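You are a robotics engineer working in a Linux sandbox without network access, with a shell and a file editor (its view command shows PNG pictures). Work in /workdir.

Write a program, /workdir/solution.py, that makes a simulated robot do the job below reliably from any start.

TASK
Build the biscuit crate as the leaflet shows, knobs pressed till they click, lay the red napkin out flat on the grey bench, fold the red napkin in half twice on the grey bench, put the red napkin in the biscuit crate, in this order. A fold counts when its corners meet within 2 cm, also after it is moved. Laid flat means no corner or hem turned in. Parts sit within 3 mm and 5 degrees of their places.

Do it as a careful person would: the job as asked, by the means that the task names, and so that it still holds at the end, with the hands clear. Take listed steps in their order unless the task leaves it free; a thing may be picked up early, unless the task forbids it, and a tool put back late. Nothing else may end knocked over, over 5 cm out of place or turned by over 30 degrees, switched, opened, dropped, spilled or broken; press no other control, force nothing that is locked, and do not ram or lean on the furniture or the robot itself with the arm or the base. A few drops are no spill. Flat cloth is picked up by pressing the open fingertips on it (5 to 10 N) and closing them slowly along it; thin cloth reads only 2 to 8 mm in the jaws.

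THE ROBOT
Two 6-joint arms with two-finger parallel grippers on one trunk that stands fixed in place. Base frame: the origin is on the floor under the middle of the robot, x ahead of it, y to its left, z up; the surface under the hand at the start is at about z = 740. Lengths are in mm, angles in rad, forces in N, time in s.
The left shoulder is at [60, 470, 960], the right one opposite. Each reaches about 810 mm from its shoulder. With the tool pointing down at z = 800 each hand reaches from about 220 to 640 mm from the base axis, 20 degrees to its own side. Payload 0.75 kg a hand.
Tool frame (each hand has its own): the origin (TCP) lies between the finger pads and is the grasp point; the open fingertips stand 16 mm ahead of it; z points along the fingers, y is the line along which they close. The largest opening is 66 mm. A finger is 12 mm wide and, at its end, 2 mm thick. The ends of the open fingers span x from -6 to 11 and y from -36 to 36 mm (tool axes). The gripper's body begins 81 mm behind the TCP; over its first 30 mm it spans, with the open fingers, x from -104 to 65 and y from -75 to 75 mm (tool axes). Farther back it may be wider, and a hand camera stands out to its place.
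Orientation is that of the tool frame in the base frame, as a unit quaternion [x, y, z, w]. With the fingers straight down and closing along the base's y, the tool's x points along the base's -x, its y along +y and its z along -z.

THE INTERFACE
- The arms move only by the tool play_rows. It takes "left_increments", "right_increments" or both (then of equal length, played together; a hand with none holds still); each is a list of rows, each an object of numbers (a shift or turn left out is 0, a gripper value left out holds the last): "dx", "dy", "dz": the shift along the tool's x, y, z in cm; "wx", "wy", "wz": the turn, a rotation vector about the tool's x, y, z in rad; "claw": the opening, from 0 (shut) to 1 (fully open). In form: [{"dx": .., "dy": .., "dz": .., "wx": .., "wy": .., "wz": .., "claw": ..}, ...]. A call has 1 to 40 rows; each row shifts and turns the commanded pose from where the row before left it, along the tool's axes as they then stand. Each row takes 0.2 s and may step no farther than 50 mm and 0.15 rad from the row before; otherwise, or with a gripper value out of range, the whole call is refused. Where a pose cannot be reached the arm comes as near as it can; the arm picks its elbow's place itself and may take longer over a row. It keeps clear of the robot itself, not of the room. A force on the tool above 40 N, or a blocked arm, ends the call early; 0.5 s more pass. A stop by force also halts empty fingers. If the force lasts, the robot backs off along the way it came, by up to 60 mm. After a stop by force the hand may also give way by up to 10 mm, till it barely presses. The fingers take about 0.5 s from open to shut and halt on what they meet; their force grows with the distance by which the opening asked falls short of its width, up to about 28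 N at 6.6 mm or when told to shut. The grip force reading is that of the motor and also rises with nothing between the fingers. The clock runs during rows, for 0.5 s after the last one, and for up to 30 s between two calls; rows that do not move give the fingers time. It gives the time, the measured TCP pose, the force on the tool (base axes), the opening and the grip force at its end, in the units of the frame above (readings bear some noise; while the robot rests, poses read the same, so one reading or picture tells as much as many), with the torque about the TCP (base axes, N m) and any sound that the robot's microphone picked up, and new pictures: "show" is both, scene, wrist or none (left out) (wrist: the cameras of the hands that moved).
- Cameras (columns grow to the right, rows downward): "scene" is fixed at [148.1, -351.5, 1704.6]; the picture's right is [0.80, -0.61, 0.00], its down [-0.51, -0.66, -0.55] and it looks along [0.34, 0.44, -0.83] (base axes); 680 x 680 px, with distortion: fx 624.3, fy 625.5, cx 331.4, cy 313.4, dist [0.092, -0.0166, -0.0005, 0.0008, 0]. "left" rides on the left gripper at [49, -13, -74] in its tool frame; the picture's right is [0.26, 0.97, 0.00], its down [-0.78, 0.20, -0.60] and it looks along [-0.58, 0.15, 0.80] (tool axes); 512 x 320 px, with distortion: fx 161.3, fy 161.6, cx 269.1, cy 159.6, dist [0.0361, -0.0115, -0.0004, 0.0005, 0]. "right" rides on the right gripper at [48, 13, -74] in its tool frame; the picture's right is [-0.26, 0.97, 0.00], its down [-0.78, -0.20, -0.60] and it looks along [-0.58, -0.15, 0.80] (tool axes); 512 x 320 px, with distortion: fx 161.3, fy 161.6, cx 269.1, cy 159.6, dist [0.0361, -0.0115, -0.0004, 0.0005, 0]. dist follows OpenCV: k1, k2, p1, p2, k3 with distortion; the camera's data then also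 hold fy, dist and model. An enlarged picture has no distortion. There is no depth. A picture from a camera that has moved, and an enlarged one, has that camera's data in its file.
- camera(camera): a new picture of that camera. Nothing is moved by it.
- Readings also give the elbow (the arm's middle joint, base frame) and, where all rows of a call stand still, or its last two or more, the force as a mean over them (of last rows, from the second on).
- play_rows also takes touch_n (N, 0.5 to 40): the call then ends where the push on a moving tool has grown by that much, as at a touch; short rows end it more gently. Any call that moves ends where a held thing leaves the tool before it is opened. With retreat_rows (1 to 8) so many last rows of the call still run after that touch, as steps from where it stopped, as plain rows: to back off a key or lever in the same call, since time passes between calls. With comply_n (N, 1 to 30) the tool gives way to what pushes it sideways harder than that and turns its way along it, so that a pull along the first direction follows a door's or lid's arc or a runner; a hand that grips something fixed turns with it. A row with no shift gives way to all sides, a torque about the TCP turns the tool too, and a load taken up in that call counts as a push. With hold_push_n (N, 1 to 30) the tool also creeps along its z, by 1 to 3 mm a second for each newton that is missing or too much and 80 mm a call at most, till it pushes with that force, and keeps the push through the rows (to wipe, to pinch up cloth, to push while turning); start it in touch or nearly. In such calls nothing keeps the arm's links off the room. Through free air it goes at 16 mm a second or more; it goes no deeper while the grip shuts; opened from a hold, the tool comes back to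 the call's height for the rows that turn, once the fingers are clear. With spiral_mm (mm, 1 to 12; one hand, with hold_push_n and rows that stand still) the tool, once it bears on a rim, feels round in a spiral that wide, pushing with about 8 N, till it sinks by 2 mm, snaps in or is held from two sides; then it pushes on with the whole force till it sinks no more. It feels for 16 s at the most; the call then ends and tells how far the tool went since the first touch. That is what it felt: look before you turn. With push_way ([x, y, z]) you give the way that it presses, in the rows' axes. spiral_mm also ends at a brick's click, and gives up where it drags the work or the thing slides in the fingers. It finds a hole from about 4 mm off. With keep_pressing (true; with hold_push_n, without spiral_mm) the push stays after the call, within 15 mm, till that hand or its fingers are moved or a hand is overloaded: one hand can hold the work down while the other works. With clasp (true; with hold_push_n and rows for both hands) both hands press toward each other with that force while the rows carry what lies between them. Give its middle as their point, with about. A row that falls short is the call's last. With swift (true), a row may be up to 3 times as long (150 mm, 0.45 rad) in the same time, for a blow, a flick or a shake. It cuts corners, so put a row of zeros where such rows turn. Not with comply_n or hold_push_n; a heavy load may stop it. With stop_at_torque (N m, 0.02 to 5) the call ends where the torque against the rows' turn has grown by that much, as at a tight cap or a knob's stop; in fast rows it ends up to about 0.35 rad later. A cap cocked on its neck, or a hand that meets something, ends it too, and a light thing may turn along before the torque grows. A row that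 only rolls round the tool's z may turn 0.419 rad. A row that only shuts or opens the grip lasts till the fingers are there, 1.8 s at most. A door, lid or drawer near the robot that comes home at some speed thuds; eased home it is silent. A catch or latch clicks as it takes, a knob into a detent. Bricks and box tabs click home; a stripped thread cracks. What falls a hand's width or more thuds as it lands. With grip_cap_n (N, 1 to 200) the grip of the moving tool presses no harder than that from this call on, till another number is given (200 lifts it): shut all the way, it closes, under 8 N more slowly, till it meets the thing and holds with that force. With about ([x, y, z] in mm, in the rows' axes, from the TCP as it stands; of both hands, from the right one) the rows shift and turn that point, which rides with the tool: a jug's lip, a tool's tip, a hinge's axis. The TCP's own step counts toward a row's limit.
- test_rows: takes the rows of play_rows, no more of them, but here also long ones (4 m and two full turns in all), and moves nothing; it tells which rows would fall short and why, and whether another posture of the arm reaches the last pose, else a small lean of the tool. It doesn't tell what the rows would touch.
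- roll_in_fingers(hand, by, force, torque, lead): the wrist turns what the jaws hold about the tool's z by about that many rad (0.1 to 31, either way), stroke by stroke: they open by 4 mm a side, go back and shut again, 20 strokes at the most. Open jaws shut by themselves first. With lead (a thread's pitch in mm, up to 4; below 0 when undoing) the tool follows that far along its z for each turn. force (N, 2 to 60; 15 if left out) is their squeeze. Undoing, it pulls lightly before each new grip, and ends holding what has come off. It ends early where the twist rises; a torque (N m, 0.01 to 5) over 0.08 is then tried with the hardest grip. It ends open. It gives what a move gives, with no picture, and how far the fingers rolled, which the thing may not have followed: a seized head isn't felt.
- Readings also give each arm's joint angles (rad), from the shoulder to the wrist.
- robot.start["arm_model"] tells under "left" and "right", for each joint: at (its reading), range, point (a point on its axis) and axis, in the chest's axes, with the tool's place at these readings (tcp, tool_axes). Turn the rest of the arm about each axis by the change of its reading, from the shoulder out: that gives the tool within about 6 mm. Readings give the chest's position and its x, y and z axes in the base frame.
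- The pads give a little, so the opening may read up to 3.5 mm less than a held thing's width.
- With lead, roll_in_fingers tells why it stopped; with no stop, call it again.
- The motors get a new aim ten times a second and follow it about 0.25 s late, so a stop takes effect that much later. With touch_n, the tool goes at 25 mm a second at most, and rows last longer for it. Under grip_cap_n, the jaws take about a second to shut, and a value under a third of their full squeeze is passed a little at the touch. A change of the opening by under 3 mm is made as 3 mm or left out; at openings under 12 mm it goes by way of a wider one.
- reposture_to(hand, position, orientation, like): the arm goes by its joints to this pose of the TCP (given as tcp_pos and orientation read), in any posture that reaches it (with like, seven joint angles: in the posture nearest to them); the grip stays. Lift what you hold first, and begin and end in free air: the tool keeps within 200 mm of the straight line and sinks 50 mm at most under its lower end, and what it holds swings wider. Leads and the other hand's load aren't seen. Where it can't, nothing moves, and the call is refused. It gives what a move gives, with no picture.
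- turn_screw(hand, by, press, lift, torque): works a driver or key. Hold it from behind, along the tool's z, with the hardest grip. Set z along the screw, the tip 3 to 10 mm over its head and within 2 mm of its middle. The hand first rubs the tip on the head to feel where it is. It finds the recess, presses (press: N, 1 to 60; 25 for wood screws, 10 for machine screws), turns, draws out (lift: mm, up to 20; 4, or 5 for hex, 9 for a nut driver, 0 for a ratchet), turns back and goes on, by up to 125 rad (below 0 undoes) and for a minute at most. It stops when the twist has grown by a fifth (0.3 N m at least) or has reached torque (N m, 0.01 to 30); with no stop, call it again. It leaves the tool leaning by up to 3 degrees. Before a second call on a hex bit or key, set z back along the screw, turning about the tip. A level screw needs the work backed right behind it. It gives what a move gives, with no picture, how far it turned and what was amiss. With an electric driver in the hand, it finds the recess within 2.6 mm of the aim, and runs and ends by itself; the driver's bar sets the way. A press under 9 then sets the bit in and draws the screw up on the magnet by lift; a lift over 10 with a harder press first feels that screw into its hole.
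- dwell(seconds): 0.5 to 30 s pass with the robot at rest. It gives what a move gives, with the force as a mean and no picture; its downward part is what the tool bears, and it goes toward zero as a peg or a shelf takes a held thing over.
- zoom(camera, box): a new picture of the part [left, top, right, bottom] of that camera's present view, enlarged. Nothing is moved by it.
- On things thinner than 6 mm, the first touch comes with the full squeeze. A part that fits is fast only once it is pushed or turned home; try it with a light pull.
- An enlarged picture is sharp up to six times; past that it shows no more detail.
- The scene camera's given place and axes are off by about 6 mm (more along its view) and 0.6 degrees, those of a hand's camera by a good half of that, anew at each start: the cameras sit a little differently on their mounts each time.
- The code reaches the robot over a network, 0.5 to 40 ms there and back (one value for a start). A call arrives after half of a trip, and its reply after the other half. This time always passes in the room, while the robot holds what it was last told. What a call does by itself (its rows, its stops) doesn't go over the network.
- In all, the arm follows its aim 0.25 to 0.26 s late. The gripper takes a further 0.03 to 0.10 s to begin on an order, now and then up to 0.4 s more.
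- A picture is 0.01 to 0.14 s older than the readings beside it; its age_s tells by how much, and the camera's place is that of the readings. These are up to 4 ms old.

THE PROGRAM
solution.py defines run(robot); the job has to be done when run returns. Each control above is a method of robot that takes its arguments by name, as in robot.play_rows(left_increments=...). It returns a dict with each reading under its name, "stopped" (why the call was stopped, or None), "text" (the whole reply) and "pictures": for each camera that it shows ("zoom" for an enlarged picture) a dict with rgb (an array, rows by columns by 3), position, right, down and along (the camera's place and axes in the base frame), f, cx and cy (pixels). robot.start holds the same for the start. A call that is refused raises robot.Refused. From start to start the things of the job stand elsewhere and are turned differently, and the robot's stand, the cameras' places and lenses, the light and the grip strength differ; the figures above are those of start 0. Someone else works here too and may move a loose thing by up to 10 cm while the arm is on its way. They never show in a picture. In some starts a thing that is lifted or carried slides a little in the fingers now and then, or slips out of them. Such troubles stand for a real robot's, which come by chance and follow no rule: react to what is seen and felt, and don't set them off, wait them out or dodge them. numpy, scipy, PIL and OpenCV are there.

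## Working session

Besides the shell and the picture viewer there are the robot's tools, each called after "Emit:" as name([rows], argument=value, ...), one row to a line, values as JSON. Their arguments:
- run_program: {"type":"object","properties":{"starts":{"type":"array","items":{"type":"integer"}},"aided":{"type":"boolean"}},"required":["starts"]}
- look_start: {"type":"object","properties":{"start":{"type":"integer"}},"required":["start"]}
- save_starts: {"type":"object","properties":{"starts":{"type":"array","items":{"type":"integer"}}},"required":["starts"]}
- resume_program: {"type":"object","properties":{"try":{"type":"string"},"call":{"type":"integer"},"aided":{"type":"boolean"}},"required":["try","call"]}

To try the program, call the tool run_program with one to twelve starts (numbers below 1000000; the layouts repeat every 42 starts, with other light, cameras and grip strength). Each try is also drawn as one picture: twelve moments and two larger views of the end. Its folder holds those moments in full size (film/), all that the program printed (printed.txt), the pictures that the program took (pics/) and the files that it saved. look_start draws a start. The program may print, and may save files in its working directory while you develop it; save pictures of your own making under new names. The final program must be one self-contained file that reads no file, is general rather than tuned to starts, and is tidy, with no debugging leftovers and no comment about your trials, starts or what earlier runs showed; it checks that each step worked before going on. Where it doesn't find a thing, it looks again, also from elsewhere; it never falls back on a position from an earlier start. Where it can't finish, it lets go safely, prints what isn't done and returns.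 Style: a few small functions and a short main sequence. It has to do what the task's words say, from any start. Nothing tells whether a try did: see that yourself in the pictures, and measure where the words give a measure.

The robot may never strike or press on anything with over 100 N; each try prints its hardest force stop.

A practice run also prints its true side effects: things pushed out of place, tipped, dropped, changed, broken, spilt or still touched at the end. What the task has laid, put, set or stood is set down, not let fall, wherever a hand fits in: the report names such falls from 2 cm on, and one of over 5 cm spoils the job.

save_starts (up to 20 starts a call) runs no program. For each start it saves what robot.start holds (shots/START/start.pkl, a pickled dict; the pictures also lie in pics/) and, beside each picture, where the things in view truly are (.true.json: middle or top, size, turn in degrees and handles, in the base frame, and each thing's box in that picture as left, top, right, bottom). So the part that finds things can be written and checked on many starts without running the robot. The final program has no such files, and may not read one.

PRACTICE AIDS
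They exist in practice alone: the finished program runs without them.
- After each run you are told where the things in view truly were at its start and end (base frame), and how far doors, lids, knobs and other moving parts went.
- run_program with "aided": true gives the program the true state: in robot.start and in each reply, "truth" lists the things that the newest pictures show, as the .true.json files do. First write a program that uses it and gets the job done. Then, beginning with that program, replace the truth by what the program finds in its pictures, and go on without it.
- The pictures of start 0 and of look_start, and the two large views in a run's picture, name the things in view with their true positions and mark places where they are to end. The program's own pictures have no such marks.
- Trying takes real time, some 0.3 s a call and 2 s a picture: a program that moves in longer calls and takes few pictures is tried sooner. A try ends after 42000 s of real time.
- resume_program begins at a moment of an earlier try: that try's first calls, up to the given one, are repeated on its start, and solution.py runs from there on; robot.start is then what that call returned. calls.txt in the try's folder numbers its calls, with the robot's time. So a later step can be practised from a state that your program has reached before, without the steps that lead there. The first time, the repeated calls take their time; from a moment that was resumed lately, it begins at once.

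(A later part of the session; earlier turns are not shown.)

```bash
cd /workdir && cat lib/d_shape.py lib/f_parts.py lib/i_find.py lib/j_crate.py
```

```text
# ---------------------------------------------------------------- shapes

def block(xs, ys, zs):
    return np.array([[x, y, z] for x in xs for y in ys for z in zs], float)


def lathe(profile, at=(0, 0), sides=32):
    a = np.arange(sides) * 2 * np.pi / sides
    return np.array([[at[0] + r * np.cos(t), at[1] + r * np.sin(t), z] for r, z in profile for t in a])


def slab(outline, ys):
    return np.array([[x, y, z] for x, z in outline for y in ys], float)


class Shape:
    """A rigid thing of one colour, made of convex solids, with sample points on its edges."""

    def __init__(self, colour, solids, holes=(), spacing=1.5):
        self.colour, self.corners = colour, np.vstack(solids)
        hulls = [ConvexHull(s) for s in solids]
        self.solids = [h.equations[np.unique(h.equations.round(4), axis=0, return_index=True)[1]] for h in hulls]
        self.vertices = [h.points[h.vertices] for h in hulls]
        self.balls = [(s.mean(0), np.linalg.norm(s - s.mean(0), axis=1).max()) for s in solids]
        samples = np.vstack([self.edge_samples(h, spacing) for h in hulls])
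        points, faces = samples[:, :3], samples[:, 6:].reshape(-1, 2, 3)
        bare = (self.distance(points + 0.2 * faces[:, 0]) > 0.02) & (self.distance(points + 0.2 * faces[:, 1]) > 0.02)
        samples = np.vstack([samples[bare]] + [self.rim_samples(*hole) for hole in holes])
        self.points, self.along, self.faces = samples[:, :3], samples[:, 3:6], samples[:, 6:].reshape(-1, 2, 3)
        self.rim = np.arange(len(samples)) >= bare.sum()
        self.sharp = (self.faces[:, 0] * self.faces[:, 1]).sum(1) < 0.75

    @staticmethod
    def edge_samples(hull, spacing):
        rows = []
        for i, (corners, neighbours) in enumerate(zip(hull.simplices, hull.neighbors)):
            for k, j in enumerate(neighbours):
                n, m = hull.equations[i, :3], hull.equations[j, :3]
                if j > i and n @ m < 0.9999:
                    a, b = hull.points[np.delete(corners, k)]
                    count = max(1, int(np.linalg.norm(b - a) / spacing))
                    rows += [np.r_[a + (b - a) * (s + 0.5) / count, unit(b - a), n, m] for s in range(count)]
        return np.array(rows)

    @staticmethod
    def rim_samples(centre, radius):
        return np.array([np.r_[centre + radius * level(a), level(a + 90), Z, Z] for a in range(0, 360, 15)])

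    def distance(self, points):
        """About how far each point lies outside the shape."""
        return np.min([(points @ p[:, :3].T + p[:, 3]).max(1) for p in self.solids], axis=0)

    def crossed(self, starts, ways, shrink=0.12):
        """Which of the segments from starts to starts + ways pass through the shape."""
        hit = np.zeros(len(starts), bool)
        lengths = (ways ** 2).sum(1)
        for planes, (centre, radius) in zip(self.solids, self.balls):
            nearest = np.clip(((centre - starts) * ways).sum(1) / lengths, 0, 1)
            i = np.flatnonzero(~hit & (((starts + nearest[:, None] * ways - centre) ** 2).sum(1) < radius ** 2))
            rate = ways[i] @ planes[:, :3].T + 1e-9
            t = -(starts[i] @ planes[:, :3].T + planes[:, 3] + shrink) / rate
            hit[i] = np.where(rate < 0, t, 0).max(1, initial=0) < np.where(rate > 0, t, 1).min(1, initial=1)
        return hit


# ---------------------------------------------------------------- the parts of the crate

FLOOR, POST_TOP, PEG_TOP, PITCH = 8.0, 58.6, 77.6, 115.0     # heights over the bench; grooves and pegs lie at +-PITCH


def base_shape():
    plate = np.vstack([block([-125.5, 125.5], [-125.5, 125.5], [0, FLOOR]), block([-126, 126], [-126, 126], [0.5, 7.5])])
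    ribs = [slab([(a, FLOOR), (b, FLOOR), (a, POST_TOP - 4), (b, POST_TOP - 4), (a + 1.5, POST_TOP), (b - 1.5, POST_TOP)],
                 [104, 110]) for a, b in ((104, 111.6), (118.4, 126))]
    post = [block([110, 126], [110, 126], [FLOOR, POST_TOP]), *ribs, *(rib[:, [1, 0, 2]] for rib in ribs),
            lathe([(3.9, POST_TOP), (3.9, PEG_TOP - 3), (2.8, PEG_TOP)], (PITCH, PITCH))]
    return Shape("wood", [plate] + [solid @ turn(Z, 90 * k).T for k in range(4) for solid in post])


def side_shape(colour):
    arch = slab([(90 * np.cos(a), 50 + 22 * np.sin(a)) for a in np.linspace(0, np.pi, 25)], [-3, 3])
    return Shape(colour, [block([-109, 109], [-3, 3], [0, 50])] + [arch] * (colour == "cream"))


def rail_shape():
    leg = [(46.8, 8), (37.3, 8), (37.3, 32)] + [(35.5 + 11.3 * np.cos(a), 30.7 + 11.3 * np.sin(a)) for a in np.linspace(0, np.pi / 2, 5)]
    solids = [block([-126, 126], [-11, 11], [0, 8]), block([-37.5, 37.5], [-6, 6], [32, 42])]
    return Shape("brown", solids + [slab([(s * x, z) for x, z in leg], [-6, 6]) for s in (1, -1)],
                 holes=[(np.array([s * PITCH, 0, 8]), 4.35) for s in (1, -1)])


BASE, RAIL = base_shape(), rail_shape()
RED, CREAM, GREEN = map(side_shape, ("red", "cream", "green"))
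KNOB = Shape("red", [lathe([(8.8, 0), (8.8, 10.7)]), lathe([(8.8, 10.7), (11, 15.4), (11, 20), (7.8, 26), (3, 28)])])
BULB = np.array([0, 0, 17.7])            # the middle of a knob's head
RACK = Shape("grey", [block([-121, 121], [-68, 68], [0, 11.5])])
BOARD = Shape("grey", [block([-185, 135], [-75, 150], [-8, 0]), block([-100, 100], [75, 150], [0, 12])]
              + [lathe([(3, 0), (3, 8)], (-165, 37.5 + y), 8) for y in (-80, -27, 27, 80)], spacing=50)


# ---------------------------------------------------------------- finding the parts

KIT = ((GREEN, -90, 8), (CREAM, -55, 8), (RED, -20, 8), (GREEN, 15, 8), (RAIL, 53, 20), (RAIL, 96, 20))   # as they stand on their board


def survey(cell):
    """Finds the base and the board of parts, and with them the scene camera's true place."""
    clear_view(cell, (450, 90))
    picture = cell.scene.shoot()
    base = Guess(frame([450, 100, BENCH]), BASE)
    parts = [Guess(frame([475, 400 + y, BENCH + z]), shape) for shape, y, z in KIT]
    rack = Guess(parts[1].T @ frame(17.5 * Y), RACK)
    scores = search(picture, picture.eye, [base], 250, range(-45, 45, 3)), search(picture, picture.eye, parts + [rack], 220, range(-30, 31, 3))
    cell.things = [base, *parts, rack]
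    views = cell.views([base.corners, np.vstack([p.corners for p in parts])], trust=25)
    for reaches in (NEAR, CLOSE):
        base.expect(base.T, (8, 8, 0), (0, 0, 3))
        for part in parts:
            part.expect(part.T, (8, 8, 0), (0.2, 0, 2))
        cell.fit(views, [base, *parts], reaches)
    rack.T = parts[1].T @ frame(17.5 * Y)
    cell.scene_eye = views[0][1].T
    draw('survey', views, cell.things[:-1], cell.things)
    log('survey', *scores, [round(t.share, 2) for t in cell.things], deg(gap(views[0][1].prior, views[0][1].T)))
    cell.base, cell.rack = base, rack
    cell.left.wall = max(cell.left.wall, parts[-1].T[1, 3] + 100)
    park(cell.right)
    return parts


# ---------------------------------------------------------------- sides and rails

CRATE_AT = frame([398, 72, BENCH], turn(Z, -3))      # where the left arm reaches all of the crate
CARRY = BENCH + 165                                  # with the tool this high, what it carries clears the crate


def strain(q):
    """How awkward a posture is: near a joint's end, with the elbow stretched, or with the wrist straight."""
    room = np.minimum(q - LIMITS[:, 0], LIMITS[:, 1] - q)
    return 10 * np.maximum(0.25 - room, 0).sum() + 3 * max(1.0 - q[2], 0) + 6 * max(0.5 - abs(q[4]), 0) + 0.5 * (q[4] < 0) + 0.1 * abs(q[5])


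def column(arm, T, top):
    """The strain of going straight down to T from the height top, and the posture up there."""
    start = arm.posture(T)
    postures = None if start is None else arm.postures(line(T, shifted(T, (top - T[2, 3]) * Z), step=45), start)
    return (np.inf, None) if postures is None else (max(map(strain, [start] + postures)), postures[-1])


def swing_over(arm, T, top):
    cost, q = column(arm, T, top)
    if q is None:
        raise Failed(f"the {arm.side} arm cannot reach {T[:3, 3].round()}")
    arm.swing(shifted(T, (top - T[2, 3]) * Z), q)


def grip_height(part):
    return 35.0 if part.shape is RAIL else part.shape.corners[:, 2].max() - 9


def wall_holds(part):
    """The ways to hold a side or a rail in its middle, leaning along it, each with a cost."""
    return [((lean / 18) ** 2, frame(grip_height(part) * Z, turn(Y, lean) @ pointing_down(flip)) @ frame(-3 * X))
            for flip in (0, 180) for lean in range(-40, 41, 5)]


def cheapest(arm, ways):
    """Of ways (cost, tool pose at the start, at the end, ...), the one that is easiest for the arm."""
    def effort(way):
        (a, first), (b, last) = (column(arm, T, max(CARRY, T[2, 3] + 50)) for T in way[1:3])
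        return way[0] + a + b + (0.3 * np.abs(first - last).max() if np.isfinite(a + b) else 0)
    cost, best = min(((effort(way), way) for way in ways), key=lambda pair: pair[0])
    log('plan', cost, best[0])
    if not np.isfinite(cost):
        raise Failed(f"a part of the crate is out of the {arm.side} arm's reach")
    return best


def watch_from(cell, bearing):
    """Turns a hand's camera on the crate: the left one from the left, else the right one."""
    cell.watcher = cell.left if bearing > 0 else cell.right
    poses = [aimed(cell.watcher, cell.base.T[:3, 3] + 40 * Z, distance, bearing, elevation) for distance, elevation in ((400, 36), (450, 55), (560, 40))]
    cell.watcher.swing(next((T for T in poses if cell.watcher.posture(T) is not None), poses[0]))


def find_crate(cell):
    """Checks that the crate is where it was, and looks for it if it is not."""
    base, arm = cell.base, cell.watcher
    for attempt in range(4):
        before = base.expect(base.T, (8, 8, 0), (0, 0, 3)).T
        cell.fit(cell.views([base.corners], cell.arms if attempt > 1 else [arm], scene=attempt > 0), [base], (12,) + NEAR)
        log('crate', attempt, base.share, deg(gap(before, base.T))[[0, 1, 5]])
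        if base.share > 0.3:
            return cell.place_crate(base.T)
        cell.place_crate(before)
        picture, eye = (arm.camera.shoot(), arm.eye(arm.joints)) if attempt == 1 else (cell.scene.shoot(), cell.scene_eye)
        search(picture, eye, [base, *cell.built], 140, range(-45, 45, 3))
    raise Failed("the crate is not to be seen")


def crate_holds(cell):
    """Where the crate, as far as it is built, can be held to draw it along."""
    if not cell.built:
        return [(0, frame([-PITCH, y, 45], pointing_down(yaw))) for y in (-PITCH, PITCH) for yaw in (0, 90, -90)]
    tops = {tuple(place[:2, 3]): (part, place) for part, place in cell.built.items() if part.shape is not KNOB}
    return [(cost, place @ hold) for part, place in tops.values() for cost, hold in wall_holds(part)]


def move_crate(cell, arm, goal):
    """Draws the crate over the bench, going past the goal by as much as it lags."""
    base = cell.base
    arrived = lambda: np.all(np.abs(gap(base.T, goal)[[0, 1, 5]]) < [9, 9, 0.1])
    for _ in range(4):
        log('move', deg(gap(base.T, goal))[[0, 1, 5]])
        if arrived():
            return
        hold = cheapest(arm, [(cost, base.T @ hold, goal @ hold, hold) for cost, hold in crate_holds(cell)])[3]
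        swing_over(arm, base.T @ hold, CARRY + 15)
        arm.move(shifted(base.T @ hold, 60 * Z), width=46, rest=1)
        before = base.T
        find_crate(cell)
        if np.linalg.norm(gap(before, base.T)[:3]) < 8:
            arm.move(base.T @ hold, step=8, rest=1)
            arm.grip(0, 4)
            rep(arm, 'post')
            for _ in range(4 if arm.width > 3 else 0):
                start = arm.goal @ inv(hold)
                arm.play([T @ hold for T in line(start, nudged(start, gap(base.T, goal) * [1, 1, 0, 0, 0, 1]), step=5)])
                cell.place_crate(frame((arm.pose @ inv(hold))[:3, 3] * [1, 1, 0] + BENCH * Z, goal[:3, :3]))
                find_crate(cell)
                log('  dragged', deg(gap(base.T, goal))[[0, 1, 5]], arm.force)
                if arrived():
                    break
            arm.relax()
            arm.grip(46)
        arm.rise(CARRY + 15)
        find_crate(cell)
    raise Failed("the crate does not come to where it is needed")


def take_part(cell, part, hold, opening):
    """Lifts a side or a rail off the board. Gives the tool's pose on it."""
    arm = cell.left
    swing_over(arm, part.T @ hold, CARRY)
    arm.move(shifted(part.T @ hold, 55 * Z), width=opening, rest=1)
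    arm.settle()
    part.expect(part.T, (3, 3, 0), (0.2, 0, 1))
    views = cell.views([part.corners], [arm], scene=False)
    cell.fit(views, [part])
    draw('take', views, [part], cell.things)
    log('take', part.share, deg(gap(part.prior, part.T)))
    arm.move(shifted(part.T @ hold, 35 * Z), part.T @ hold, step=8, rest=1)
    arm.grip(0, 4)
    rep(arm, 'shut')
    hold = inv(part.T) @ arm.pose
    hold[1, 3] = 0
    arm.move(shifted(arm.goal, 25 * Z), step=6)
    arm.rise(CARRY + 25)
    rep(arm, 'lifted')
    return hold


def watch_part(cell, part, hold):
    """Looks at the part in the left hand and at the crate. Gives the tool's pose on the part."""
    arm, base = cell.left, cell.base
    arm.read(cell.robot.dwell(seconds=0.5))
    if arm.width < 2.5:
        raise Failed("a part has slipped out of the fingers")
    part.expect(arm.pose @ inv(hold), (4, 1, 4), (0.7, 3, 0.7))
    base.expect(base.T, (3, 3, 0), (0, 0, 1))
    ends = [apply(part.T, block([x - 25, x + 25], [-20, 20], [-50, 40])) for x in (-105, 105)]
    views = cell.views(ends + [np.vstack([part.corners, base.corners])], [cell.right], scene=False)
    cell.fit(views, [part, base])
    cell.place_crate(base.T)
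    draw('watch', views, [part, base], cell.things)
    log('  watch', part.share, base.share, 'part', deg(gap(part.prior, part.T)), 'base', deg(gap(base.prior, base.T))[[0, 1, 5]], 'err', gap(arm.goal, arm.pose)[:3], 'F', arm.force)
    return inv(part.T) @ arm.pose


def misfit(part, seat):
    """How far each end of a side or a rail is from its place, in the place's axes."""
    ends = np.array([-PITCH * X, PITCH * X])
    return apply(inv(seat) @ part.T, ends) - ends


def wiggle(arm, radius, twist):
    T = arm.goal
    circles = [np.r_[radius * min(1, a / 540) * level(a), 0, 0, twist * np.sin(np.radians(0.6 * a))] for a in range(0, 1080, 45)]
    arm.play([nudged(T, step) for step in circles] + [T, T], lead=False)


def fit_part(cell, part, place, bearing):
    """Takes a side or a rail from the board and lowers it into its place (given in the base's frame)."""
    arm = cell.left
    opening, entry = (28, PEG_TOP - POST_TOP) if part.shape is RAIL else (20, POST_TOP - FLOOR)
    places = (place, place @ frame(R=turn(Z, 180)))
    hold, place = cheapest(arm, [(cost, part.T @ hold, cell.base.T @ p @ hold, hold, p) for cost, hold in wall_holds(part) for p in places])[3:]
    hold = take_part(cell, part, hold, opening)
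    watch_from(cell, bearing)
    over = lambda up: shifted(cell.base.T @ place @ hold, up * Z)
    highest = lambda: misfit(part, cell.base.T @ place)[:, 2].max()
    swing_over(arm, over(0), max(CARRY, over(PEG_TOP - place[2, 3] + 35)[2, 3]))
    for attempt in range(5):
        for up, step in ((PEG_TOP - place[2, 3] + 14, 8), (entry + 6, 4)):
            arm.move(over(arm.goal[2, 3] - over(0)[2, 3] - 5), over(up), step=step, rest=1)
            arm.settle()
            hold = watch_part(cell, part, hold)
            log('   misfit', up, misfit(part, cell.base.T @ place).ravel())
        arm.move(over(entry + 4), over(entry - 10), step=2, rest=2)
        hold = watch_part(cell, part, hold)
        log('   misfit in', misfit(part, cell.base.T @ place).ravel())
        if highest() > entry - 4.5:
            wiggle(arm, 2.5, 0.01)
            hold = watch_part(cell, part, hold)
            log('   misfit wiggled', misfit(part, cell.base.T @ place).ravel())
        if highest() <= entry - 4.5:
            arm.move(over(entry - 13), over(-4), step=4, rest=2)
            hold = watch_part(cell, part, hold)
            log('   misfit down', misfit(part, cell.base.T @ place).ravel())
            if highest() < 2.5:
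                break
        arm.rise(over(PEG_TOP - place[2, 3] + 35)[2, 3], step=6)
    else:
        raise Failed("a side or a rail does not go into its place")
    arm.relax(1)
    arm.grip(opening + 4)
    arm.rise(CARRY)
    cell.built[part] = place
    cell.place_crate(cell.base.T)


def build_walls(cell, parts):
    green, cream, red, other_green, rail, other_rail = parts
    for part, x, y in ((cream, 1, 0), (red, -1, 0), (green, 0, 1), (other_green, 0, -1), (rail, 0, 1), (other_rail, 0, -1)):
        log('== part', part.shape.colour, x, y)
        place = frame([x * PITCH, y * PITCH, POST_TOP if part.shape is RAIL else FLOOR], turn(Z, 90 * x))
        fit_part(cell, part, place, -70 if x < 0 else -110)
```

Emit:
run_program(starts=[1,3,7,8,10,12,14,16,19,21,24,25], aided=true)

```text
start 1: the program ran to its end; ended at 481 s after 327 calls; force stops 1, the hardest at 49 N; side effects: none; picture: runs/087_start1/film.png
truly, at the start (base frame, mm): crate base middle [428.0, 26.0, 779.0], turned -88.0 degrees; green fir side middle [484.0, 419.0, 773.0], turned 4.0 degrees; red star side middle [487.0, 384.0, 773.0], turned 4.0 degrees; cream arched side middle [490.0, 350.0, 784.0], turned 4.0 degrees; green fir side middle [492.0, 315.0, 773.0], turned 4.0 degrees; handle rail middle [478.0, 500.0, 781.0], turned 4.0 degrees; handle rail middle [482.0, 457.0, 781.0], turned 4.0 degrees; red corner knob middle [303.0, 522.0, 751.0], turned 95.0 degrees; red corner knob middle [303.0, 435.0, 759.0], turned 140.0 degrees; red corner knob middle [284.0, 374.0, 751.0], turned 58.0 degrees; red corner knob middle [369.0, 271.0, 752.0], turned -51.0 degrees; red napkin middle [483.0, -229.0, 757.0], its own corners [[441.0, -255.0, 740.0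], [388.0, -229.0, 757.0], [434.0, -199.0, 771.0], [572.0, -304.0, 741.0]], 25% lying open; grey bench top [645.0, 30.0, 740.0], turned 90.0 degrees; biscuit crate top [428.0, 26.0, 749.0], turned -88.0 degrees; crate parts board middle [461.0, 403.0, 750.0], turned -86.0 degrees
truly, at the end (base frame, mm): crate base middle [371.0, -392.0, 779.0], turned -90.0 degrees; green fir side middle [484.0, 419.0, 773.0], turned 4.0 degrees; red star side middle [487.0, 384.0, 773.0], turned 4.0 degrees; cream arched side middle [490.0, 350.0, 784.0], turned 4.0 degrees; green fir side middle [492.0, 315.0, 773.0], turned 4.0 degrees; handle rail middle [478.0, 500.0, 781.0], turned 4.0 degrees; handle rail middle [482.0, 457.0, 781.0], turned 4.0 degrees; red corner knob middle [303.0, 522.0, 751.0], turned 95.0 degrees; red corner knob middle [303.0, 435.0, 759.0], turned 140.0 degrees; red corner knob middle [284.0, 374.0, 751.0], turned 58.0 degrees; red corner knob middle [369.0, 271.0, 752.0], turned -51.0 degrees; red napkin middle [498.0, -31.0, 746.0], its own corners [[600.0, 155.0, 741.0], [580.0, -180.0, 741.0], [611.0, -163.0, 771.0], [331.0, -8.0, 750.0]], 56% lying open; grey bench top [645.0, 30.0, 740.0], turned 90.0 degrees; biscuit crate top [371.0, -392.0, 749.0], turned -90.0 degrees; crate parts board middle [461.0, 403.0, 750.0], turned -86.0 degrees
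FAILED the napkin is not neatly folded

start 3: the program ran to its end; ended at 930 s after 540 calls; force stops 1, the hardest at 46 N; side effects: none; picture: runs/087_start3/film.png
truly, at the start (base frame, mm): crate base middle [493.0, 64.0, 779.0], turned -78.0 degrees; green fir side middle [475.0, 405.0, 773.0], turned 0.0 degrees; red star side middle [475.0, 370.0, 773.0], turned 0.0 degrees; cream arched side middle [475.0, 335.0, 784.0], turned 0.0 degrees; green fir side middle [475.0, 300.0, 773.0], turned 0.0 degrees; handle rail middle [475.0, 486.0, 781.0], turned 0.0 degrees; handle rail middle [475.0, 443.0, 781.0], turned 0.0 degrees; red corner knob middle [303.0, 489.0, 759.0], turned -78.0 degrees; red corner knob middle [277.0, 421.0, 752.0], turned 149.0 degrees; red corner knob middle [320.0, 347.0, 759.0], turned -102.0 degrees; red corner knob middle [268.0, 248.0, 750.0], turned -119.0 degrees; red napkin middle [428.0, -245.0, 756.0], its own corners [[388.0, -284.0, 741.0], [329.0, -239.0, 754.0], [415.0, -145.0, 741.0], [532.0, -329.0, 741.0]], 35% lying open; grey bench top [645.0, 30.0, 740.0], turned 90.0 degrees; biscuit crate top [493.0, 64.0, 749.0], turned -78.0 degrees; crate parts board middle [450.0, 390.0, 750.0], turned -90.0 degrees
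truly, at the end (base frame, mm): crate base middle [376.0, -410.0, 779.0], turned -95.0 degrees; green fir side middle [475.0, 405.0, 773.0], turned 0.0 degrees; red star side middle [475.0, 370.0, 773.0], turned 0.0 degrees; cream arched side middle [475.0, 335.0, 784.0], turned 0.0 degrees; green fir side middle [475.0, 300.0, 773.0], turned 0.0 degrees; handle rail middle [475.0, 486.0, 781.0], turned 0.0 degrees; handle rail middle [475.0, 443.0, 781.0], turned 0.0 degrees; red corner knob middle [303.0, 489.0, 759.0], turned -78.0 degrees; red corner knob middle [277.0, 421.0, 752.0], turned 149.0 degrees; red corner knob middle [320.0, 347.0, 759.0], turned -102.0 degrees; red corner knob middle [268.0, 248.0, 750.0], turned -119.0 degrees; red napkin middle [363.0, -392.0, 762.0], its own corners [[445.0, -496.0, 751.0], [450.0, -416.0, 794.0], [454.0, -449.0, 756.0], [318.0, -327.0, 751.0]], 24% lying open; grey bench top [645.0, 30.0, 740.0], turned 90.0 degrees; biscuit crate top [376.0, -410.0, 749.0], turned -95.0 degrees
FAILED the napkin does not lie folded in the crate

start 7: the program ran to its end; ended at 288 s after 257 calls; force stops 0; side effects: none; picture: runs/087_start7/film.png
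truly, at the start (base frame, mm): crate base middle [476.0, 62.0, 779.0], turned -84.0 degrees; green fir side middle [499.0, 402.0, 773.0], turned -1.0 degrees; red star side middle [498.0, 367.0, 773.0], turned -1.0 degrees; cream arched side middle [497.0, 332.0, 784.0], turned -1.0 degrees; green fir side middle [496.0, 297.0, 773.0], turned -1.0 degrees; handle rail middle [501.0, 483.0, 781.0], turned -1.0 degrees; handle rail middle [500.0, 440.0, 781.0], turned -1.0 degrees; red corner knob middle [361.0, 208.0, 751.0], turned -113.0 degrees; red corner knob middle [282.0, 258.0, 751.0], turned -77.0 degrees; red corner knob middle [343.0, 455.0, 759.0], turned 124.0 degrees; red corner knob middle [320.0, 407.0, 759.0], turned 24.0 degrees; red napkin middle [425.0, -206.0, 754.0], its own corners [[397.0, -250.0, 741.0], [331.0, -202.0, 741.0], [399.0, -81.0, 747.0], [529.0, -258.0, 743.0]], 35% lying open; grey bench top [645.0, 30.0, 740.0], turned 90.0 degrees; biscuit crate top [476.0, 62.0, 749.0], turned -84.0 degrees
truly, at the end (base frame, mm): crate base middle [379.0, -401.0, 779.0], turned -94.0 degrees; green fir side middle [499.0, 402.0, 773.0], turned -1.0 degrees; red star side middle [498.0, 367.0, 773.0], turned -1.0 degrees; cream arched side middle [497.0, 332.0, 784.0], turned -1.0 degrees; green fir side middle [496.0, 297.0, 773.0], turned -1.0 degrees; handle rail middle [501.0, 483.0, 781.0], turned -1.0 degrees; handle rail middle [500.0, 440.0, 781.0], turned -1.0 degrees; red corner knob middle [361.0, 208.0, 751.0], turned -113.0 degrees; red corner knob middle [282.0, 258.0, 751.0], turned -77.0 degrees; red corner knob middle [343.0, 455.0, 759.0], turned 124.0 degrees; red corner knob middle [320.0, 407.0, 759.0], turned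 24.0 degrees; red napkin middle [625.0, -351.0, 753.0], its own corners [[652.0, -367.0, 741.0], [680.0, -167.0, 744.0], [609.0, -321.0, 757.0], [607.0, -428.0, 759.0]], 39% lying open; grey bench top [645.0, 30.0, 740.0], turned 90.0 degrees; biscuit crate top [379.0, -401.0, 749.0], turned -94.0 degrees; crate parts board middle [473.0, 388.0, 750.0], turned -91.0 degrees
FAILED the right arm cannot reach [ 566. -472.  754.]

start 8: the program ran to its end; ended at 845 s after 480 calls; force stops 1, the hardest at 40 N; side effects: none; picture: runs/087_start8/film.png
truly, at the start (base frame, mm): crate base middle [453.0, 37.0, 779.0], turned -94.0 degrees; green fir side middle [475.0, 405.0, 773.0], turned 0.0 degrees; red star side middle [475.0, 370.0, 773.0], turned 0.0 degrees; cream arched side middle [475.0, 335.0, 784.0], turned 0.0 degrees; green fir side middle [475.0, 300.0, 773.0], turned 0.0 degrees; handle rail middle [475.0, 486.0, 781.0], turned 0.0 degrees; handle rail middle [475.0, 443.0, 781.0], turned 0.0 degrees; red corner knob middle [321.0, 252.0, 751.0], turned -108.0 degrees; red corner knob middle [309.0, 559.0, 751.0], turned -146.0 degrees; red corner knob middle [310.0, 363.0, 762.0], turned -90.0 degrees; red corner knob middle [310.0, 310.0, 762.0], turned -90.0 degrees; red napkin middle [412.0, -228.0, 756.0], its own corners [[368.0, -260.0, 741.0], [331.0, -180.0, 741.0], [420.0, -91.0, 741.0], [509.0, -326.0, 741.0]], 34% lying open; grey bench top [645.0, 30.0, 740.0], turned 90.0 degrees; biscuit crate top [453.0, 37.0, 749.0], turned -94.0 degrees; crate parts board middle [450.0, 390.0, 750.0], turned -90.0 degrees
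truly, at the end (base frame, mm): crate base middle [378.0, -408.0, 779.0], turned -94.0 degrees; green fir side middle [475.0, 405.0, 773.0], turned 0.0 degrees; red star side middle [475.0, 370.0, 773.0], turned 0.0 degrees; cream arched side middle [475.0, 335.0, 784.0], turned 0.0 degrees; green fir side middle [475.0, 300.0, 773.0], turned 0.0 degrees; handle rail middle [475.0, 486.0, 781.0], turned 0.0 degrees; handle rail middle [475.0, 443.0, 781.0], turned 0.0 degrees; red corner knob middle [321.0, 252.0, 751.0], turned -108.0 degrees; red corner knob middle [309.0, 559.0, 751.0], turned -146.0 degrees; red corner knob middle [310.0, 363.0, 762.0], turned -90.0 degrees; red corner knob middle [310.0, 310.0, 762.0], turned -90.0 degrees; red napkin middle [411.0, 0.0, 746.0], its own corners [[355.0, -163.0, 748.0], [556.0, -157.0, 741.0], [528.0, 168.0, 744.0], [337.0, 116.0, 757.0]], 66% lying open; grey bench top [645.0, 30.0, 740.0], turned 90.0 degrees; biscuit crate top [378.0, -408.0, 749.0], turned -94.0 degrees; crate parts board middle [450.0, 390.0, 750.0], turned -90.0 degrees
FAILED the napkin is not laid flat

start 10: the program ran to its end; ended at 823 s after 530 calls; force stops 1, the hardest at 40 N; side effects: none; picture: runs/087_start10/film.png
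truly, at the start (base frame, mm): crate base middle [442.0, 86.0, 779.0], turned -74.0 degrees; green fir side middle [481.0, 398.0, 773.0], turned -1.0 degrees; red star side middle [480.0, 363.0, 773.0], turned -1.0 degrees; cream arched side middle [479.0, 328.0, 784.0], turned -1.0 degrees; green fir side middle [479.0, 293.0, 773.0], turned -1.0 degrees; handle rail middle [483.0, 479.0, 781.0], turned -1.0 degrees; handle rail middle [482.0, 436.0, 781.0], turned -1.0 degrees; red corner knob middle [317.0, 466.0, 762.0], turned -91.0 degrees; red corner knob middle [311.0, 435.0, 759.0], turned 64.0 degrees; red corner knob middle [334.0, 359.0, 759.0], turned -72.0 degrees; red corner knob middle [289.0, 521.0, 751.0], turned 74.0 degrees; red napkin middle [438.0, -242.0, 757.0], its own corners [[389.0, -267.0, 741.0], [367.0, -227.0, 793.0], [409.0, -139.0, 741.0], [535.0, -332.0, 741.0]], 29% lying open; grey bench top [645.0, 30.0, 740.0], turned 90.0 degrees; biscuit crate top [442.0, 86.0, 749.0], turned -74.0 degrees; crate parts board middle [456.0, 383.0, 750.0], turned -91.0 degrees
truly, at the end (base frame, mm): crate base middle [375.0, -408.0, 779.0], turned -97.0 degrees; green fir side middle [481.0, 398.0, 773.0], turned -1.0 degrees; red star side middle [480.0, 363.0, 773.0], turned -1.0 degrees; cream arched side middle [479.0, 328.0, 784.0], turned -1.0 degrees; green fir side middle [479.0, 293.0, 773.0], turned -1.0 degrees; handle rail middle [483.0, 479.0, 781.0], turned -1.0 degrees; handle rail middle [482.0, 436.0, 781.0], turned -1.0 degrees; red corner knob middle [317.0, 466.0, 762.0], turned -91.0 degrees; red corner knob middle [311.0, 435.0, 759.0], turned 64.0 degrees; red corner knob middle [334.0, 359.0, 759.0], turned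 -72.0 degrees; red corner knob middle [289.0, 521.0, 751.0], turned 74.0 degrees; red napkin middle [414.0, 29.0, 747.0], its own corners [[270.0, -129.0, 741.0], [597.0, -74.0, 741.0], [487.0, 57.0, 744.0], [293.0, 132.0, 746.0]], 61% lying open; grey bench top [645.0, 30.0, 740.0], turned 90.0 degrees; biscuit crate top [375.0, -408.0, 749.0], turned -97.0 degrees; crate parts board middle [456.0, 383.0, 750.0], turned -91.0 degrees; biscuit crate leaflet middle [812.0, 34.0, 873.0], turned -92.0 degrees
FAILED the napkin is not laid flat

start 12: the program ran to its end; ended at 191 s after 176 calls; force stops 1, the hardest at 48 N; side effects: crate is still touched; picture: runs/087_start12/film.png
truly, at the start (base frame, mm): crate base middle [414.0, 117.0, 779.0], turned -93.0 degrees; green fir side middle [499.0, 408.0, 773.0], turned -5.0 degrees; red star side middle [496.0, 373.0, 773.0], turned -5.0 degrees; cream arched side middle [493.0, 338.0, 784.0], turned -5.0 degrees; green fir side middle [490.0, 303.0, 773.0], turned -5.0 degrees; handle rail middle [507.0, 488.0, 781.0], turned -5.0 degrees; handle rail middle [503.0, 446.0, 781.0], turned -5.0 degrees; red corner knob middle [275.0, 500.0, 751.0], turned -144.0 degrees; red corner knob middle [355.0, 409.0, 759.0], turned -101.0 degrees; red corner knob middle [279.0, 346.0, 751.0], turned 164.0 degrees; red corner knob middle [286.0, 292.0, 751.0], turned 69.0 degrees; red napkin middle [432.0, -273.0, 758.0], its own corners [[386.0, -296.0, 741.0], [393.0, -211.0, 791.0], [382.0, -202.0, 776.0], [509.0, -367.0, 741.0]], 25% lying open; grey bench top [645.0, 30.0, 740.0], turned 90.0 degrees; biscuit crate top [414.0, 117.0, 749.0], turned -93.0 degrees; crate parts board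 middle [473.0, 395.0, 750.0], turned -95.0 degrees
truly, at the end (base frame, mm): crate base middle [324.0, -340.0, 778.0], turned -102.0 degrees; green fir side middle [499.0, 408.0, 773.0], turned -5.0 degrees; red star side middle [496.0, 373.0, 773.0], turned -5.0 degrees; cream arched side middle [493.0, 338.0, 784.0], turned -5.0 degrees; green fir side middle [490.0, 303.0, 773.0], turned -5.0 degrees; handle rail middle [507.0, 488.0, 781.0], turned -5.0 degrees; handle rail middle [503.0, 446.0, 781.0], turned -5.0 degrees; red corner knob middle [275.0, 500.0, 751.0], turned -144.0 degrees; red corner knob middle [355.0, 409.0, 759.0], turned -101.0 degrees; red corner knob middle [279.0, 346.0, 751.0], turned 164.0 degrees; red corner knob middle [286.0, 292.0, 751.0], turned 69.0 degrees; red napkin middle [653.0, -384.0, 756.0], its own corners [[567.0, -340.0, 751.0], [691.0, -266.0, 741.0], [665.0, -384.0, 742.0], [654.0, -509.0, 751.0]], 25% lying open; grey bench top [645.0, 30.0, 740.0], turned 90.0 degrees; biscuit crate top [325.0, -340.0, 748.0], turned -102.0 degrees; crate parts board middle [473.0, 395.0, 750.0], turned -95.0 degrees
FAILED the right arm finds no way to [ 188. -429.  905.]

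start 14: the program ran to its end; ended at 199 s after 173 calls; force stops 0; side effects: napkin is still touched; picture: runs/087_start14/film.png
truly, at the start (base frame, mm): crate base middle [452.0, 79.0, 779.0], turned -91.0 degrees; green fir side middle [490.0, 415.0, 773.0], turned -2.0 degrees; red star side middle [489.0, 380.0, 773.0], turned -2.0 degrees; cream arched side middle [488.0, 345.0, 784.0], turned -2.0 degrees; green fir side middle [487.0, 310.0, 773.0], turned -2.0 degrees; handle rail middle [493.0, 496.0, 781.0], turned -2.0 degrees; handle rail middle [491.0, 453.0, 781.0], turned -2.0 degrees; red corner knob middle [328.0, 534.0, 754.0], turned 70.0 degrees; red corner knob middle [331.0, 336.0, 759.0], turned -90.0 degrees; red corner knob middle [350.0, 376.0, 759.0], turned -148.0 degrees; red corner knob middle [275.0, 390.0, 751.0], turned -146.0 degrees; red napkin middle [435.0, -220.0, 755.0], its own corners [[391.0, -259.0, 740.0], [336.0, -200.0, 741.0], [387.0, -98.0, 741.0], [567.0, -285.0, 741.0]], 36% lying open; grey bench top [645.0, 30.0, 740.0], turned 90.0 degrees; biscuit crate top [452.0, 79.0, 749.0], turned -91.0 degrees; crate parts board middle [465.0, 401.0, 750.0], turned -92.0 degrees
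truly, at the end (base frame, mm): crate base middle [371.0, -415.0, 779.0], turned -98.0 degrees; green fir side middle [490.0, 415.0, 773.0], turned -2.0 degrees; red star side middle [489.0, 380.0, 773.0], turned -2.0 degrees; cream arched side middle [488.0, 345.0, 784.0], turned -2.0 degrees; green fir side middle [487.0, 310.0, 773.0], turned -2.0 degrees; handle rail middle [493.0, 496.0, 781.0], turned -2.0 degrees; handle rail middle [491.0, 453.0, 781.0], turned -2.0 degrees; red corner knob middle [328.0, 534.0, 754.0], turned 70.0 degrees; red corner knob middle [331.0, 336.0, 759.0], turned -90.0 degrees; red corner knob middle [350.0, 376.0, 759.0], turned -148.0 degrees; red corner knob middle [275.0, 390.0, 751.0], turned -146.0 degrees; red napkin middle [653.0, -425.0, 756.0], its own corners [[632.0, -322.0, 741.0], [677.0, -353.0, 744.0], [640.0, -487.0, 792.0], [692.0, -395.0, 741.0]], 25% lying open; grey bench top [645.0, 30.0, 740.0], turned 90.0 degrees; crate parts board middle [465.0, 401.0, 750.0], turned -92.0 degrees
FAILED the right arm cannot reach [ 575. -497. 1189.]

start 16: the program ran to its end; ended at 835 s after 471 calls; force stops 0; side effects: none; picture: runs/087_start16/film.png
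truly, at the start (base frame, mm): crate base middle [457.0, 93.0, 779.0], turned -81.0 degrees; green fir side middle [475.0, 405.0, 773.0], turned 0.0 degrees; red star side middle [475.0, 370.0, 773.0], turned 0.0 degrees; cream arched side middle [475.0, 335.0, 784.0], turned 0.0 degrees; green fir side middle [475.0, 300.0, 773.0], turned 0.0 degrees; handle rail middle [475.0, 486.0, 781.0], turned 0.0 degrees; handle rail middle [475.0, 443.0, 781.0], turned 0.0 degrees; red corner knob middle [265.0, 424.0, 751.0], turned -172.0 degrees; red corner knob middle [291.0, 516.0, 751.0], turned -15.0 degrees; red corner knob middle [339.0, 390.0, 759.0], turned -54.0 degrees; red corner knob middle [300.0, 259.0, 754.0], turned -113.0 degrees; red napkin middle [443.0, -265.0, 761.0], its own corners [[398.0, -285.0, 741.0], [368.0, -265.0, 769.0], [448.0, -151.0, 741.0], [533.0, -303.0, 741.0]], 29% lying open; grey bench top [645.0, 30.0, 740.0], turned 90.0 degrees; biscuit crate top [457.0, 93.0, 749.0], turned -81.0 degrees
truly, at the end (base frame, mm): crate base middle [370.0, -398.0, 779.0], turned -97.0 degrees; green fir side middle [475.0, 405.0, 773.0], turned 0.0 degrees; red star side middle [475.0, 370.0, 773.0], turned 0.0 degrees; cream arched side middle [475.0, 335.0, 784.0], turned 0.0 degrees; green fir side middle [475.0, 300.0, 773.0], turned 0.0 degrees; handle rail middle [475.0, 486.0, 781.0], turned 0.0 degrees; handle rail middle [475.0, 443.0, 781.0], turned 0.0 degrees; red corner knob middle [265.0, 424.0, 751.0], turned -172.0 degrees; red corner knob middle [291.0, 516.0, 751.0], turned -15.0 degrees; red corner knob middle [339.0, 390.0, 759.0], turned -54.0 degrees; red corner knob middle [300.0, 259.0, 754.0], turned -113.0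 degrees; red napkin middle [534.0, 36.0, 745.0], its own corners [[624.0, -37.0, 741.0], [547.0, -30.0, 746.0], [615.0, 36.0, 745.0], [611.0, 15.0, 744.0]], 26% lying open; grey bench top [645.0, 30.0, 740.0], turned 90.0 degrees; biscuit crate top [370.0, -398.0, 749.0], turned -97.0 degrees; crate parts board middle [450.0, 390.0, 750.0], turned -90.0 degrees
FAILED the napkin is not neatly folded

start 19: the program ran to its end; ended at 949 s after 516 calls; force stops 0; side effects: none; picture: runs/087_start19/film.png
truly, at the start (base frame, mm): crate base middle [437.0, 102.0, 779.0], turned -106.0 degrees; green fir side middle [475.0, 405.0, 773.0], turned 0.0 degrees; red star side middle [475.0, 370.0, 773.0], turned 0.0 degrees; cream arched side middle [475.0, 335.0, 784.0], turned 0.0 degrees; green fir side middle [475.0, 300.0, 773.0], turned 0.0 degrees; handle rail middle [475.0, 486.0, 781.0], turned 0.0 degrees; handle rail middle [475.0, 443.0, 781.0], turned 0.0 degrees; red corner knob middle [299.0, 479.0, 759.0], turned -13.0 degrees; red corner knob middle [261.0, 425.0, 751.0], turned 164.0 degrees; red corner knob middle [310.0, 363.0, 762.0], turned -90.0 degrees; red corner knob middle [254.0, 345.0, 750.0], turned -25.0 degrees; red napkin middle [420.0, -253.0, 758.0], its own corners [[373.0, -277.0, 741.0], [326.0, -198.0, 741.0], [430.0, -179.0, 741.0], [474.0, -373.0, 742.0]], 29% lying open; grey bench top [645.0, 30.0, 740.0], turned 90.0 degrees; biscuit crate top [437.0, 102.0, 749.0], turned -106.0 degrees; crate parts board middle [450.0, 390.0, 750.0], turned -90.0 degrees
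truly, at the end (base frame, mm): crate base middle [372.0, -401.0, 779.0], turned -101.0 degrees; green fir side middle [475.0, 405.0, 773.0], turned 0.0 degrees; red star side middle [475.0, 370.0, 773.0], turned 0.0 degrees; cream arched side middle [475.0, 335.0, 784.0], turned 0.0 degrees; green fir side middle [475.0, 300.0, 773.0], turned 0.0 degrees; handle rail middle [475.0, 486.0, 781.0], turned 0.0 degrees; handle rail middle [475.0, 443.0, 781.0], turned 0.0 degrees; red corner knob middle [299.0, 479.0, 759.0], turned -13.0 degrees; red corner knob middle [261.0, 425.0, 751.0], turned 164.0 degrees; red corner knob middle [310.0, 363.0, 762.0], turned -90.0 degrees; red corner knob middle [254.0, 345.0, 750.0], turned -25.0 degrees; red napkin middle [500.0, -106.0, 750.0], its own corners [[488.0, 55.0, 741.0], [585.0, -190.0, 768.0], [311.0, -172.0, 750.0], [577.0, -163.0, 755.0]], 38% lying open; grey bench top [645.0, 30.0, 740.0], turned 90.0 degrees; biscuit crate top [372.0, -401.0, 749.0], turned -101.0 degrees; crate parts board middle [450.0, 390.0, 750.0], turned -90.0 degrees
FAILED the napkin is not laid flat

start 21: the program ran to its end; ended at 182 s after 165 calls; force stops 0; side effects: none; picture: runs/087_start21/film.png
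truly, at the start (base frame, mm): crate base middle [463.0, 107.0, 779.0], turned -102.0 degrees; green fir side middle [498.0, 417.0, 773.0], turned -3.0 degrees; red star side middle [496.0, 382.0, 773.0], turned -3.0 degrees; cream arched side middle [494.0, 347.0, 784.0], turned -3.0 degrees; green fir side middle [493.0, 312.0, 773.0], turned -3.0 degrees; handle rail middle [501.0, 498.0, 781.0], turned -3.0 degrees; handle rail middle [499.0, 455.0, 781.0], turned -3.0 degrees; red corner knob middle [276.0, 482.0, 751.0], turned -126.0 degrees; red corner knob middle [333.0, 436.0, 762.0], turned -93.0 degrees; red corner knob middle [345.0, 508.0, 759.0], turned 115.0 degrees; red corner knob middle [343.0, 376.0, 759.0], turned 171.0 degrees; red napkin middle [435.0, -221.0, 761.0], its own corners [[392.0, -250.0, 741.0], [340.0, -194.0, 741.0], [408.0, -153.0, 749.0], [516.0, -311.0, 741.0]], 23% lying open; grey bench top [645.0, 30.0, 740.0], turned 90.0 degrees; biscuit crate top [463.0, 107.0, 749.0], turned -102.0 degrees; crate parts board middle [472.0, 403.0, 750.0], turned -93.0 degrees
truly, at the end (base frame, mm): crate base middle [371.0, -391.0, 779.0], turned -98.0 degrees; green fir side middle [498.0, 417.0, 773.0], turned -3.0 degrees; red star side middle [496.0, 382.0, 773.0], turned -3.0 degrees; cream arched side middle [494.0, 347.0, 784.0], turned -3.0 degrees; green fir side middle [493.0, 312.0, 773.0], turned -3.0 degrees; handle rail middle [501.0, 498.0, 781.0], turned -3.0 degrees; handle rail middle [499.0, 455.0, 781.0], turned -3.0 degrees; red corner knob middle [276.0, 482.0, 751.0], turned -126.0 degrees; red corner knob middle [333.0, 436.0, 762.0], turned -93.0 degrees; red corner knob middle [345.0, 508.0, 759.0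], turned 115.0 degrees; red corner knob middle [343.0, 376.0, 759.0], turned 171.0 degrees; red napkin middle [665.0, -324.0, 754.0], its own corners [[685.0, -351.0, 741.0], [656.0, -173.0, 741.0], [661.0, -389.0, 741.0], [660.0, -489.0, 741.0]], 37% lying open; grey bench top [645.0, 30.0, 740.0], turned 90.0 degrees; biscuit crate top [371.0, -391.0, 749.0], turned -98.0 degrees; crate parts board middle [472.0, 403.0, 750.0], turned -93.0 degrees
FAILED the right arm cannot reach [ 639. -478.  755.]

start 24: the program ran to its end; ended at 1035 s after 582 calls; force stops 0; side effects: none; picture: runs/087_start24/film.png
truly, at the start (base frame, mm): crate base middle [417.0, 35.0, 779.0], turned -92.0 degrees; green fir side middle [465.0, 423.0, 773.0], turned 6.0 degrees; red star side middle [469.0, 388.0, 773.0], turned 6.0 degrees; cream arched side middle [472.0, 353.0, 784.0], turned 6.0 degrees; green fir side middle [476.0, 318.0, 773.0], turned 6.0 degrees; handle rail middle [458.0, 503.0, 781.0], turned 6.0 degrees; handle rail middle [462.0, 461.0, 781.0], turned 6.0 degrees; red corner knob middle [295.0, 471.0, 762.0], turned -84.0 degrees; red corner knob middle [292.0, 245.0, 750.0], turned -91.0 degrees; red corner knob middle [293.0, 433.0, 759.0], turned 163.0 degrees; red corner knob middle [311.0, 312.0, 762.0], turned -84.0 degrees; red napkin middle [420.0, -233.0, 757.0], its own corners [[384.0, -259.0, 741.0], [335.0, -205.0, 750.0], [413.0, -91.0, 741.0], [501.0, -326.0, 742.0]], 32% lying open; grey bench top [645.0, 30.0, 740.0], turned 90.0 degrees; biscuit crate top [417.0, 35.0, 749.0], turned -92.0 degrees; crate parts board middle [442.0, 405.0, 750.0], turned -84.0 degrees
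truly, at the end (base frame, mm): crate base middle [376.0, -411.0, 779.0], turned -94.0 degrees; green fir side middle [465.0, 423.0, 773.0], turned 6.0 degrees; red star side middle [469.0, 388.0, 773.0], turned 6.0 degrees; cream arched side middle [472.0, 353.0, 784.0], turned 6.0 degrees; green fir side middle [476.0, 318.0, 773.0], turned 6.0 degrees; handle rail middle [458.0, 503.0, 781.0], turned 6.0 degrees; handle rail middle [462.0, 461.0, 781.0], turned 6.0 degrees; red corner knob middle [295.0, 471.0, 762.0], turned -84.0 degrees; red corner knob middle [292.0, 245.0, 750.0], turned -91.0 degrees; red corner knob middle [293.0, 433.0, 759.0], turned 163.0 degrees; red corner knob middle [311.0, 312.0, 762.0], turned -84.0 degrees; red napkin middle [413.0, 4.0, 746.0], its own corners [[564.0, 170.0, 741.0], [325.0, 156.0, 753.0], [276.0, -160.0, 750.0], [542.0, -139.0, 741.0]], 79% lying open; biscuit crate top [376.0, -411.0, 749.0], turned -94.0 degrees; crate parts board middle [442.0, 405.0, 750.0], turned -84.0 degrees
FAILED the napkin is not laid flat

start 25: the program ran to its end; ended at 1112 s after 597 calls; force stops 1, the hardest at 40 N; side effects: none; picture: runs/087_start25/film.png
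truly, at the start (base frame, mm): crate base middle [408.0, 79.0, 779.0], turned -85.0 degrees; green fir side middle [485.0, 404.0, 773.0], turned -1.0 degrees; red star side middle [484.0, 369.0, 773.0], turned -1.0 degrees; cream arched side middle [484.0, 334.0, 784.0], turned -1.0 degrees; green fir side middle [483.0, 299.0, 773.0], turned -1.0 degrees; handle rail middle [485.0, 485.0, 781.0], turned -1.0 degrees; handle rail middle [485.0, 442.0, 781.0], turned -1.0 degrees; red corner knob middle [274.0, 461.0, 751.0], turned -146.0 degrees; red corner knob middle [330.0, 488.0, 759.0], turned -62.0 degrees; red corner knob middle [334.0, 373.0, 759.0], turned -59.0 degrees; red corner knob middle [275.0, 355.0, 751.0], turned 82.0 degrees; red napkin middle [427.0, -213.0, 758.0], its own corners [[378.0, -234.0, 741.0], [424.0, -176.0, 775.0], [374.0, -151.0, 766.0], [507.0, -320.0, 741.0]], 28% lying open; grey bench top [645.0, 30.0, 740.0], turned 90.0 degrees; biscuit crate top [408.0, 79.0, 749.0], turned -85.0 degrees; crate parts board middle [459.0, 390.0, 750.0], turned -91.0 degrees
truly, at the end (base frame, mm): crate base middle [324.0, -272.0, 778.0], turned -102.0 degrees; green fir side middle [485.0, 404.0, 773.0], turned -1.0 degrees; red star side middle [484.0, 369.0, 773.0], turned -1.0 degrees; cream arched side middle [484.0, 334.0, 784.0], turned -1.0 degrees; green fir side middle [483.0, 299.0, 773.0], turned -1.0 degrees; handle rail middle [485.0, 485.0, 781.0], turned -1.0 degrees; handle rail middle [485.0, 442.0, 781.0], turned -1.0 degrees; red corner knob middle [274.0, 461.0, 751.0], turned -146.0 degrees; red corner knob middle [330.0, 488.0, 759.0], turned -62.0 degrees; red corner knob middle [334.0, 373.0, 759.0],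 turned -59.0 degrees; red corner knob middle [275.0, 355.0, 751.0], turned 82.0 degrees; red napkin middle [418.0, -15.0, 747.0], its own corners [[296.0, 131.0, 741.0], [344.0, -163.0, 751.0], [531.0, -6.0, 745.0], [537.0, 110.0, 757.0]], 57% lying open; grey bench top [645.0, 30.0, 740.0], turned 90.0 degrees; biscuit crate top [325.0, -272.0, 748.0], turned -102.0 degrees; crate parts board middle [459.0, 390.0, 750.0], turned -91.0 degrees
FAILED the napkin is not laid flat
```

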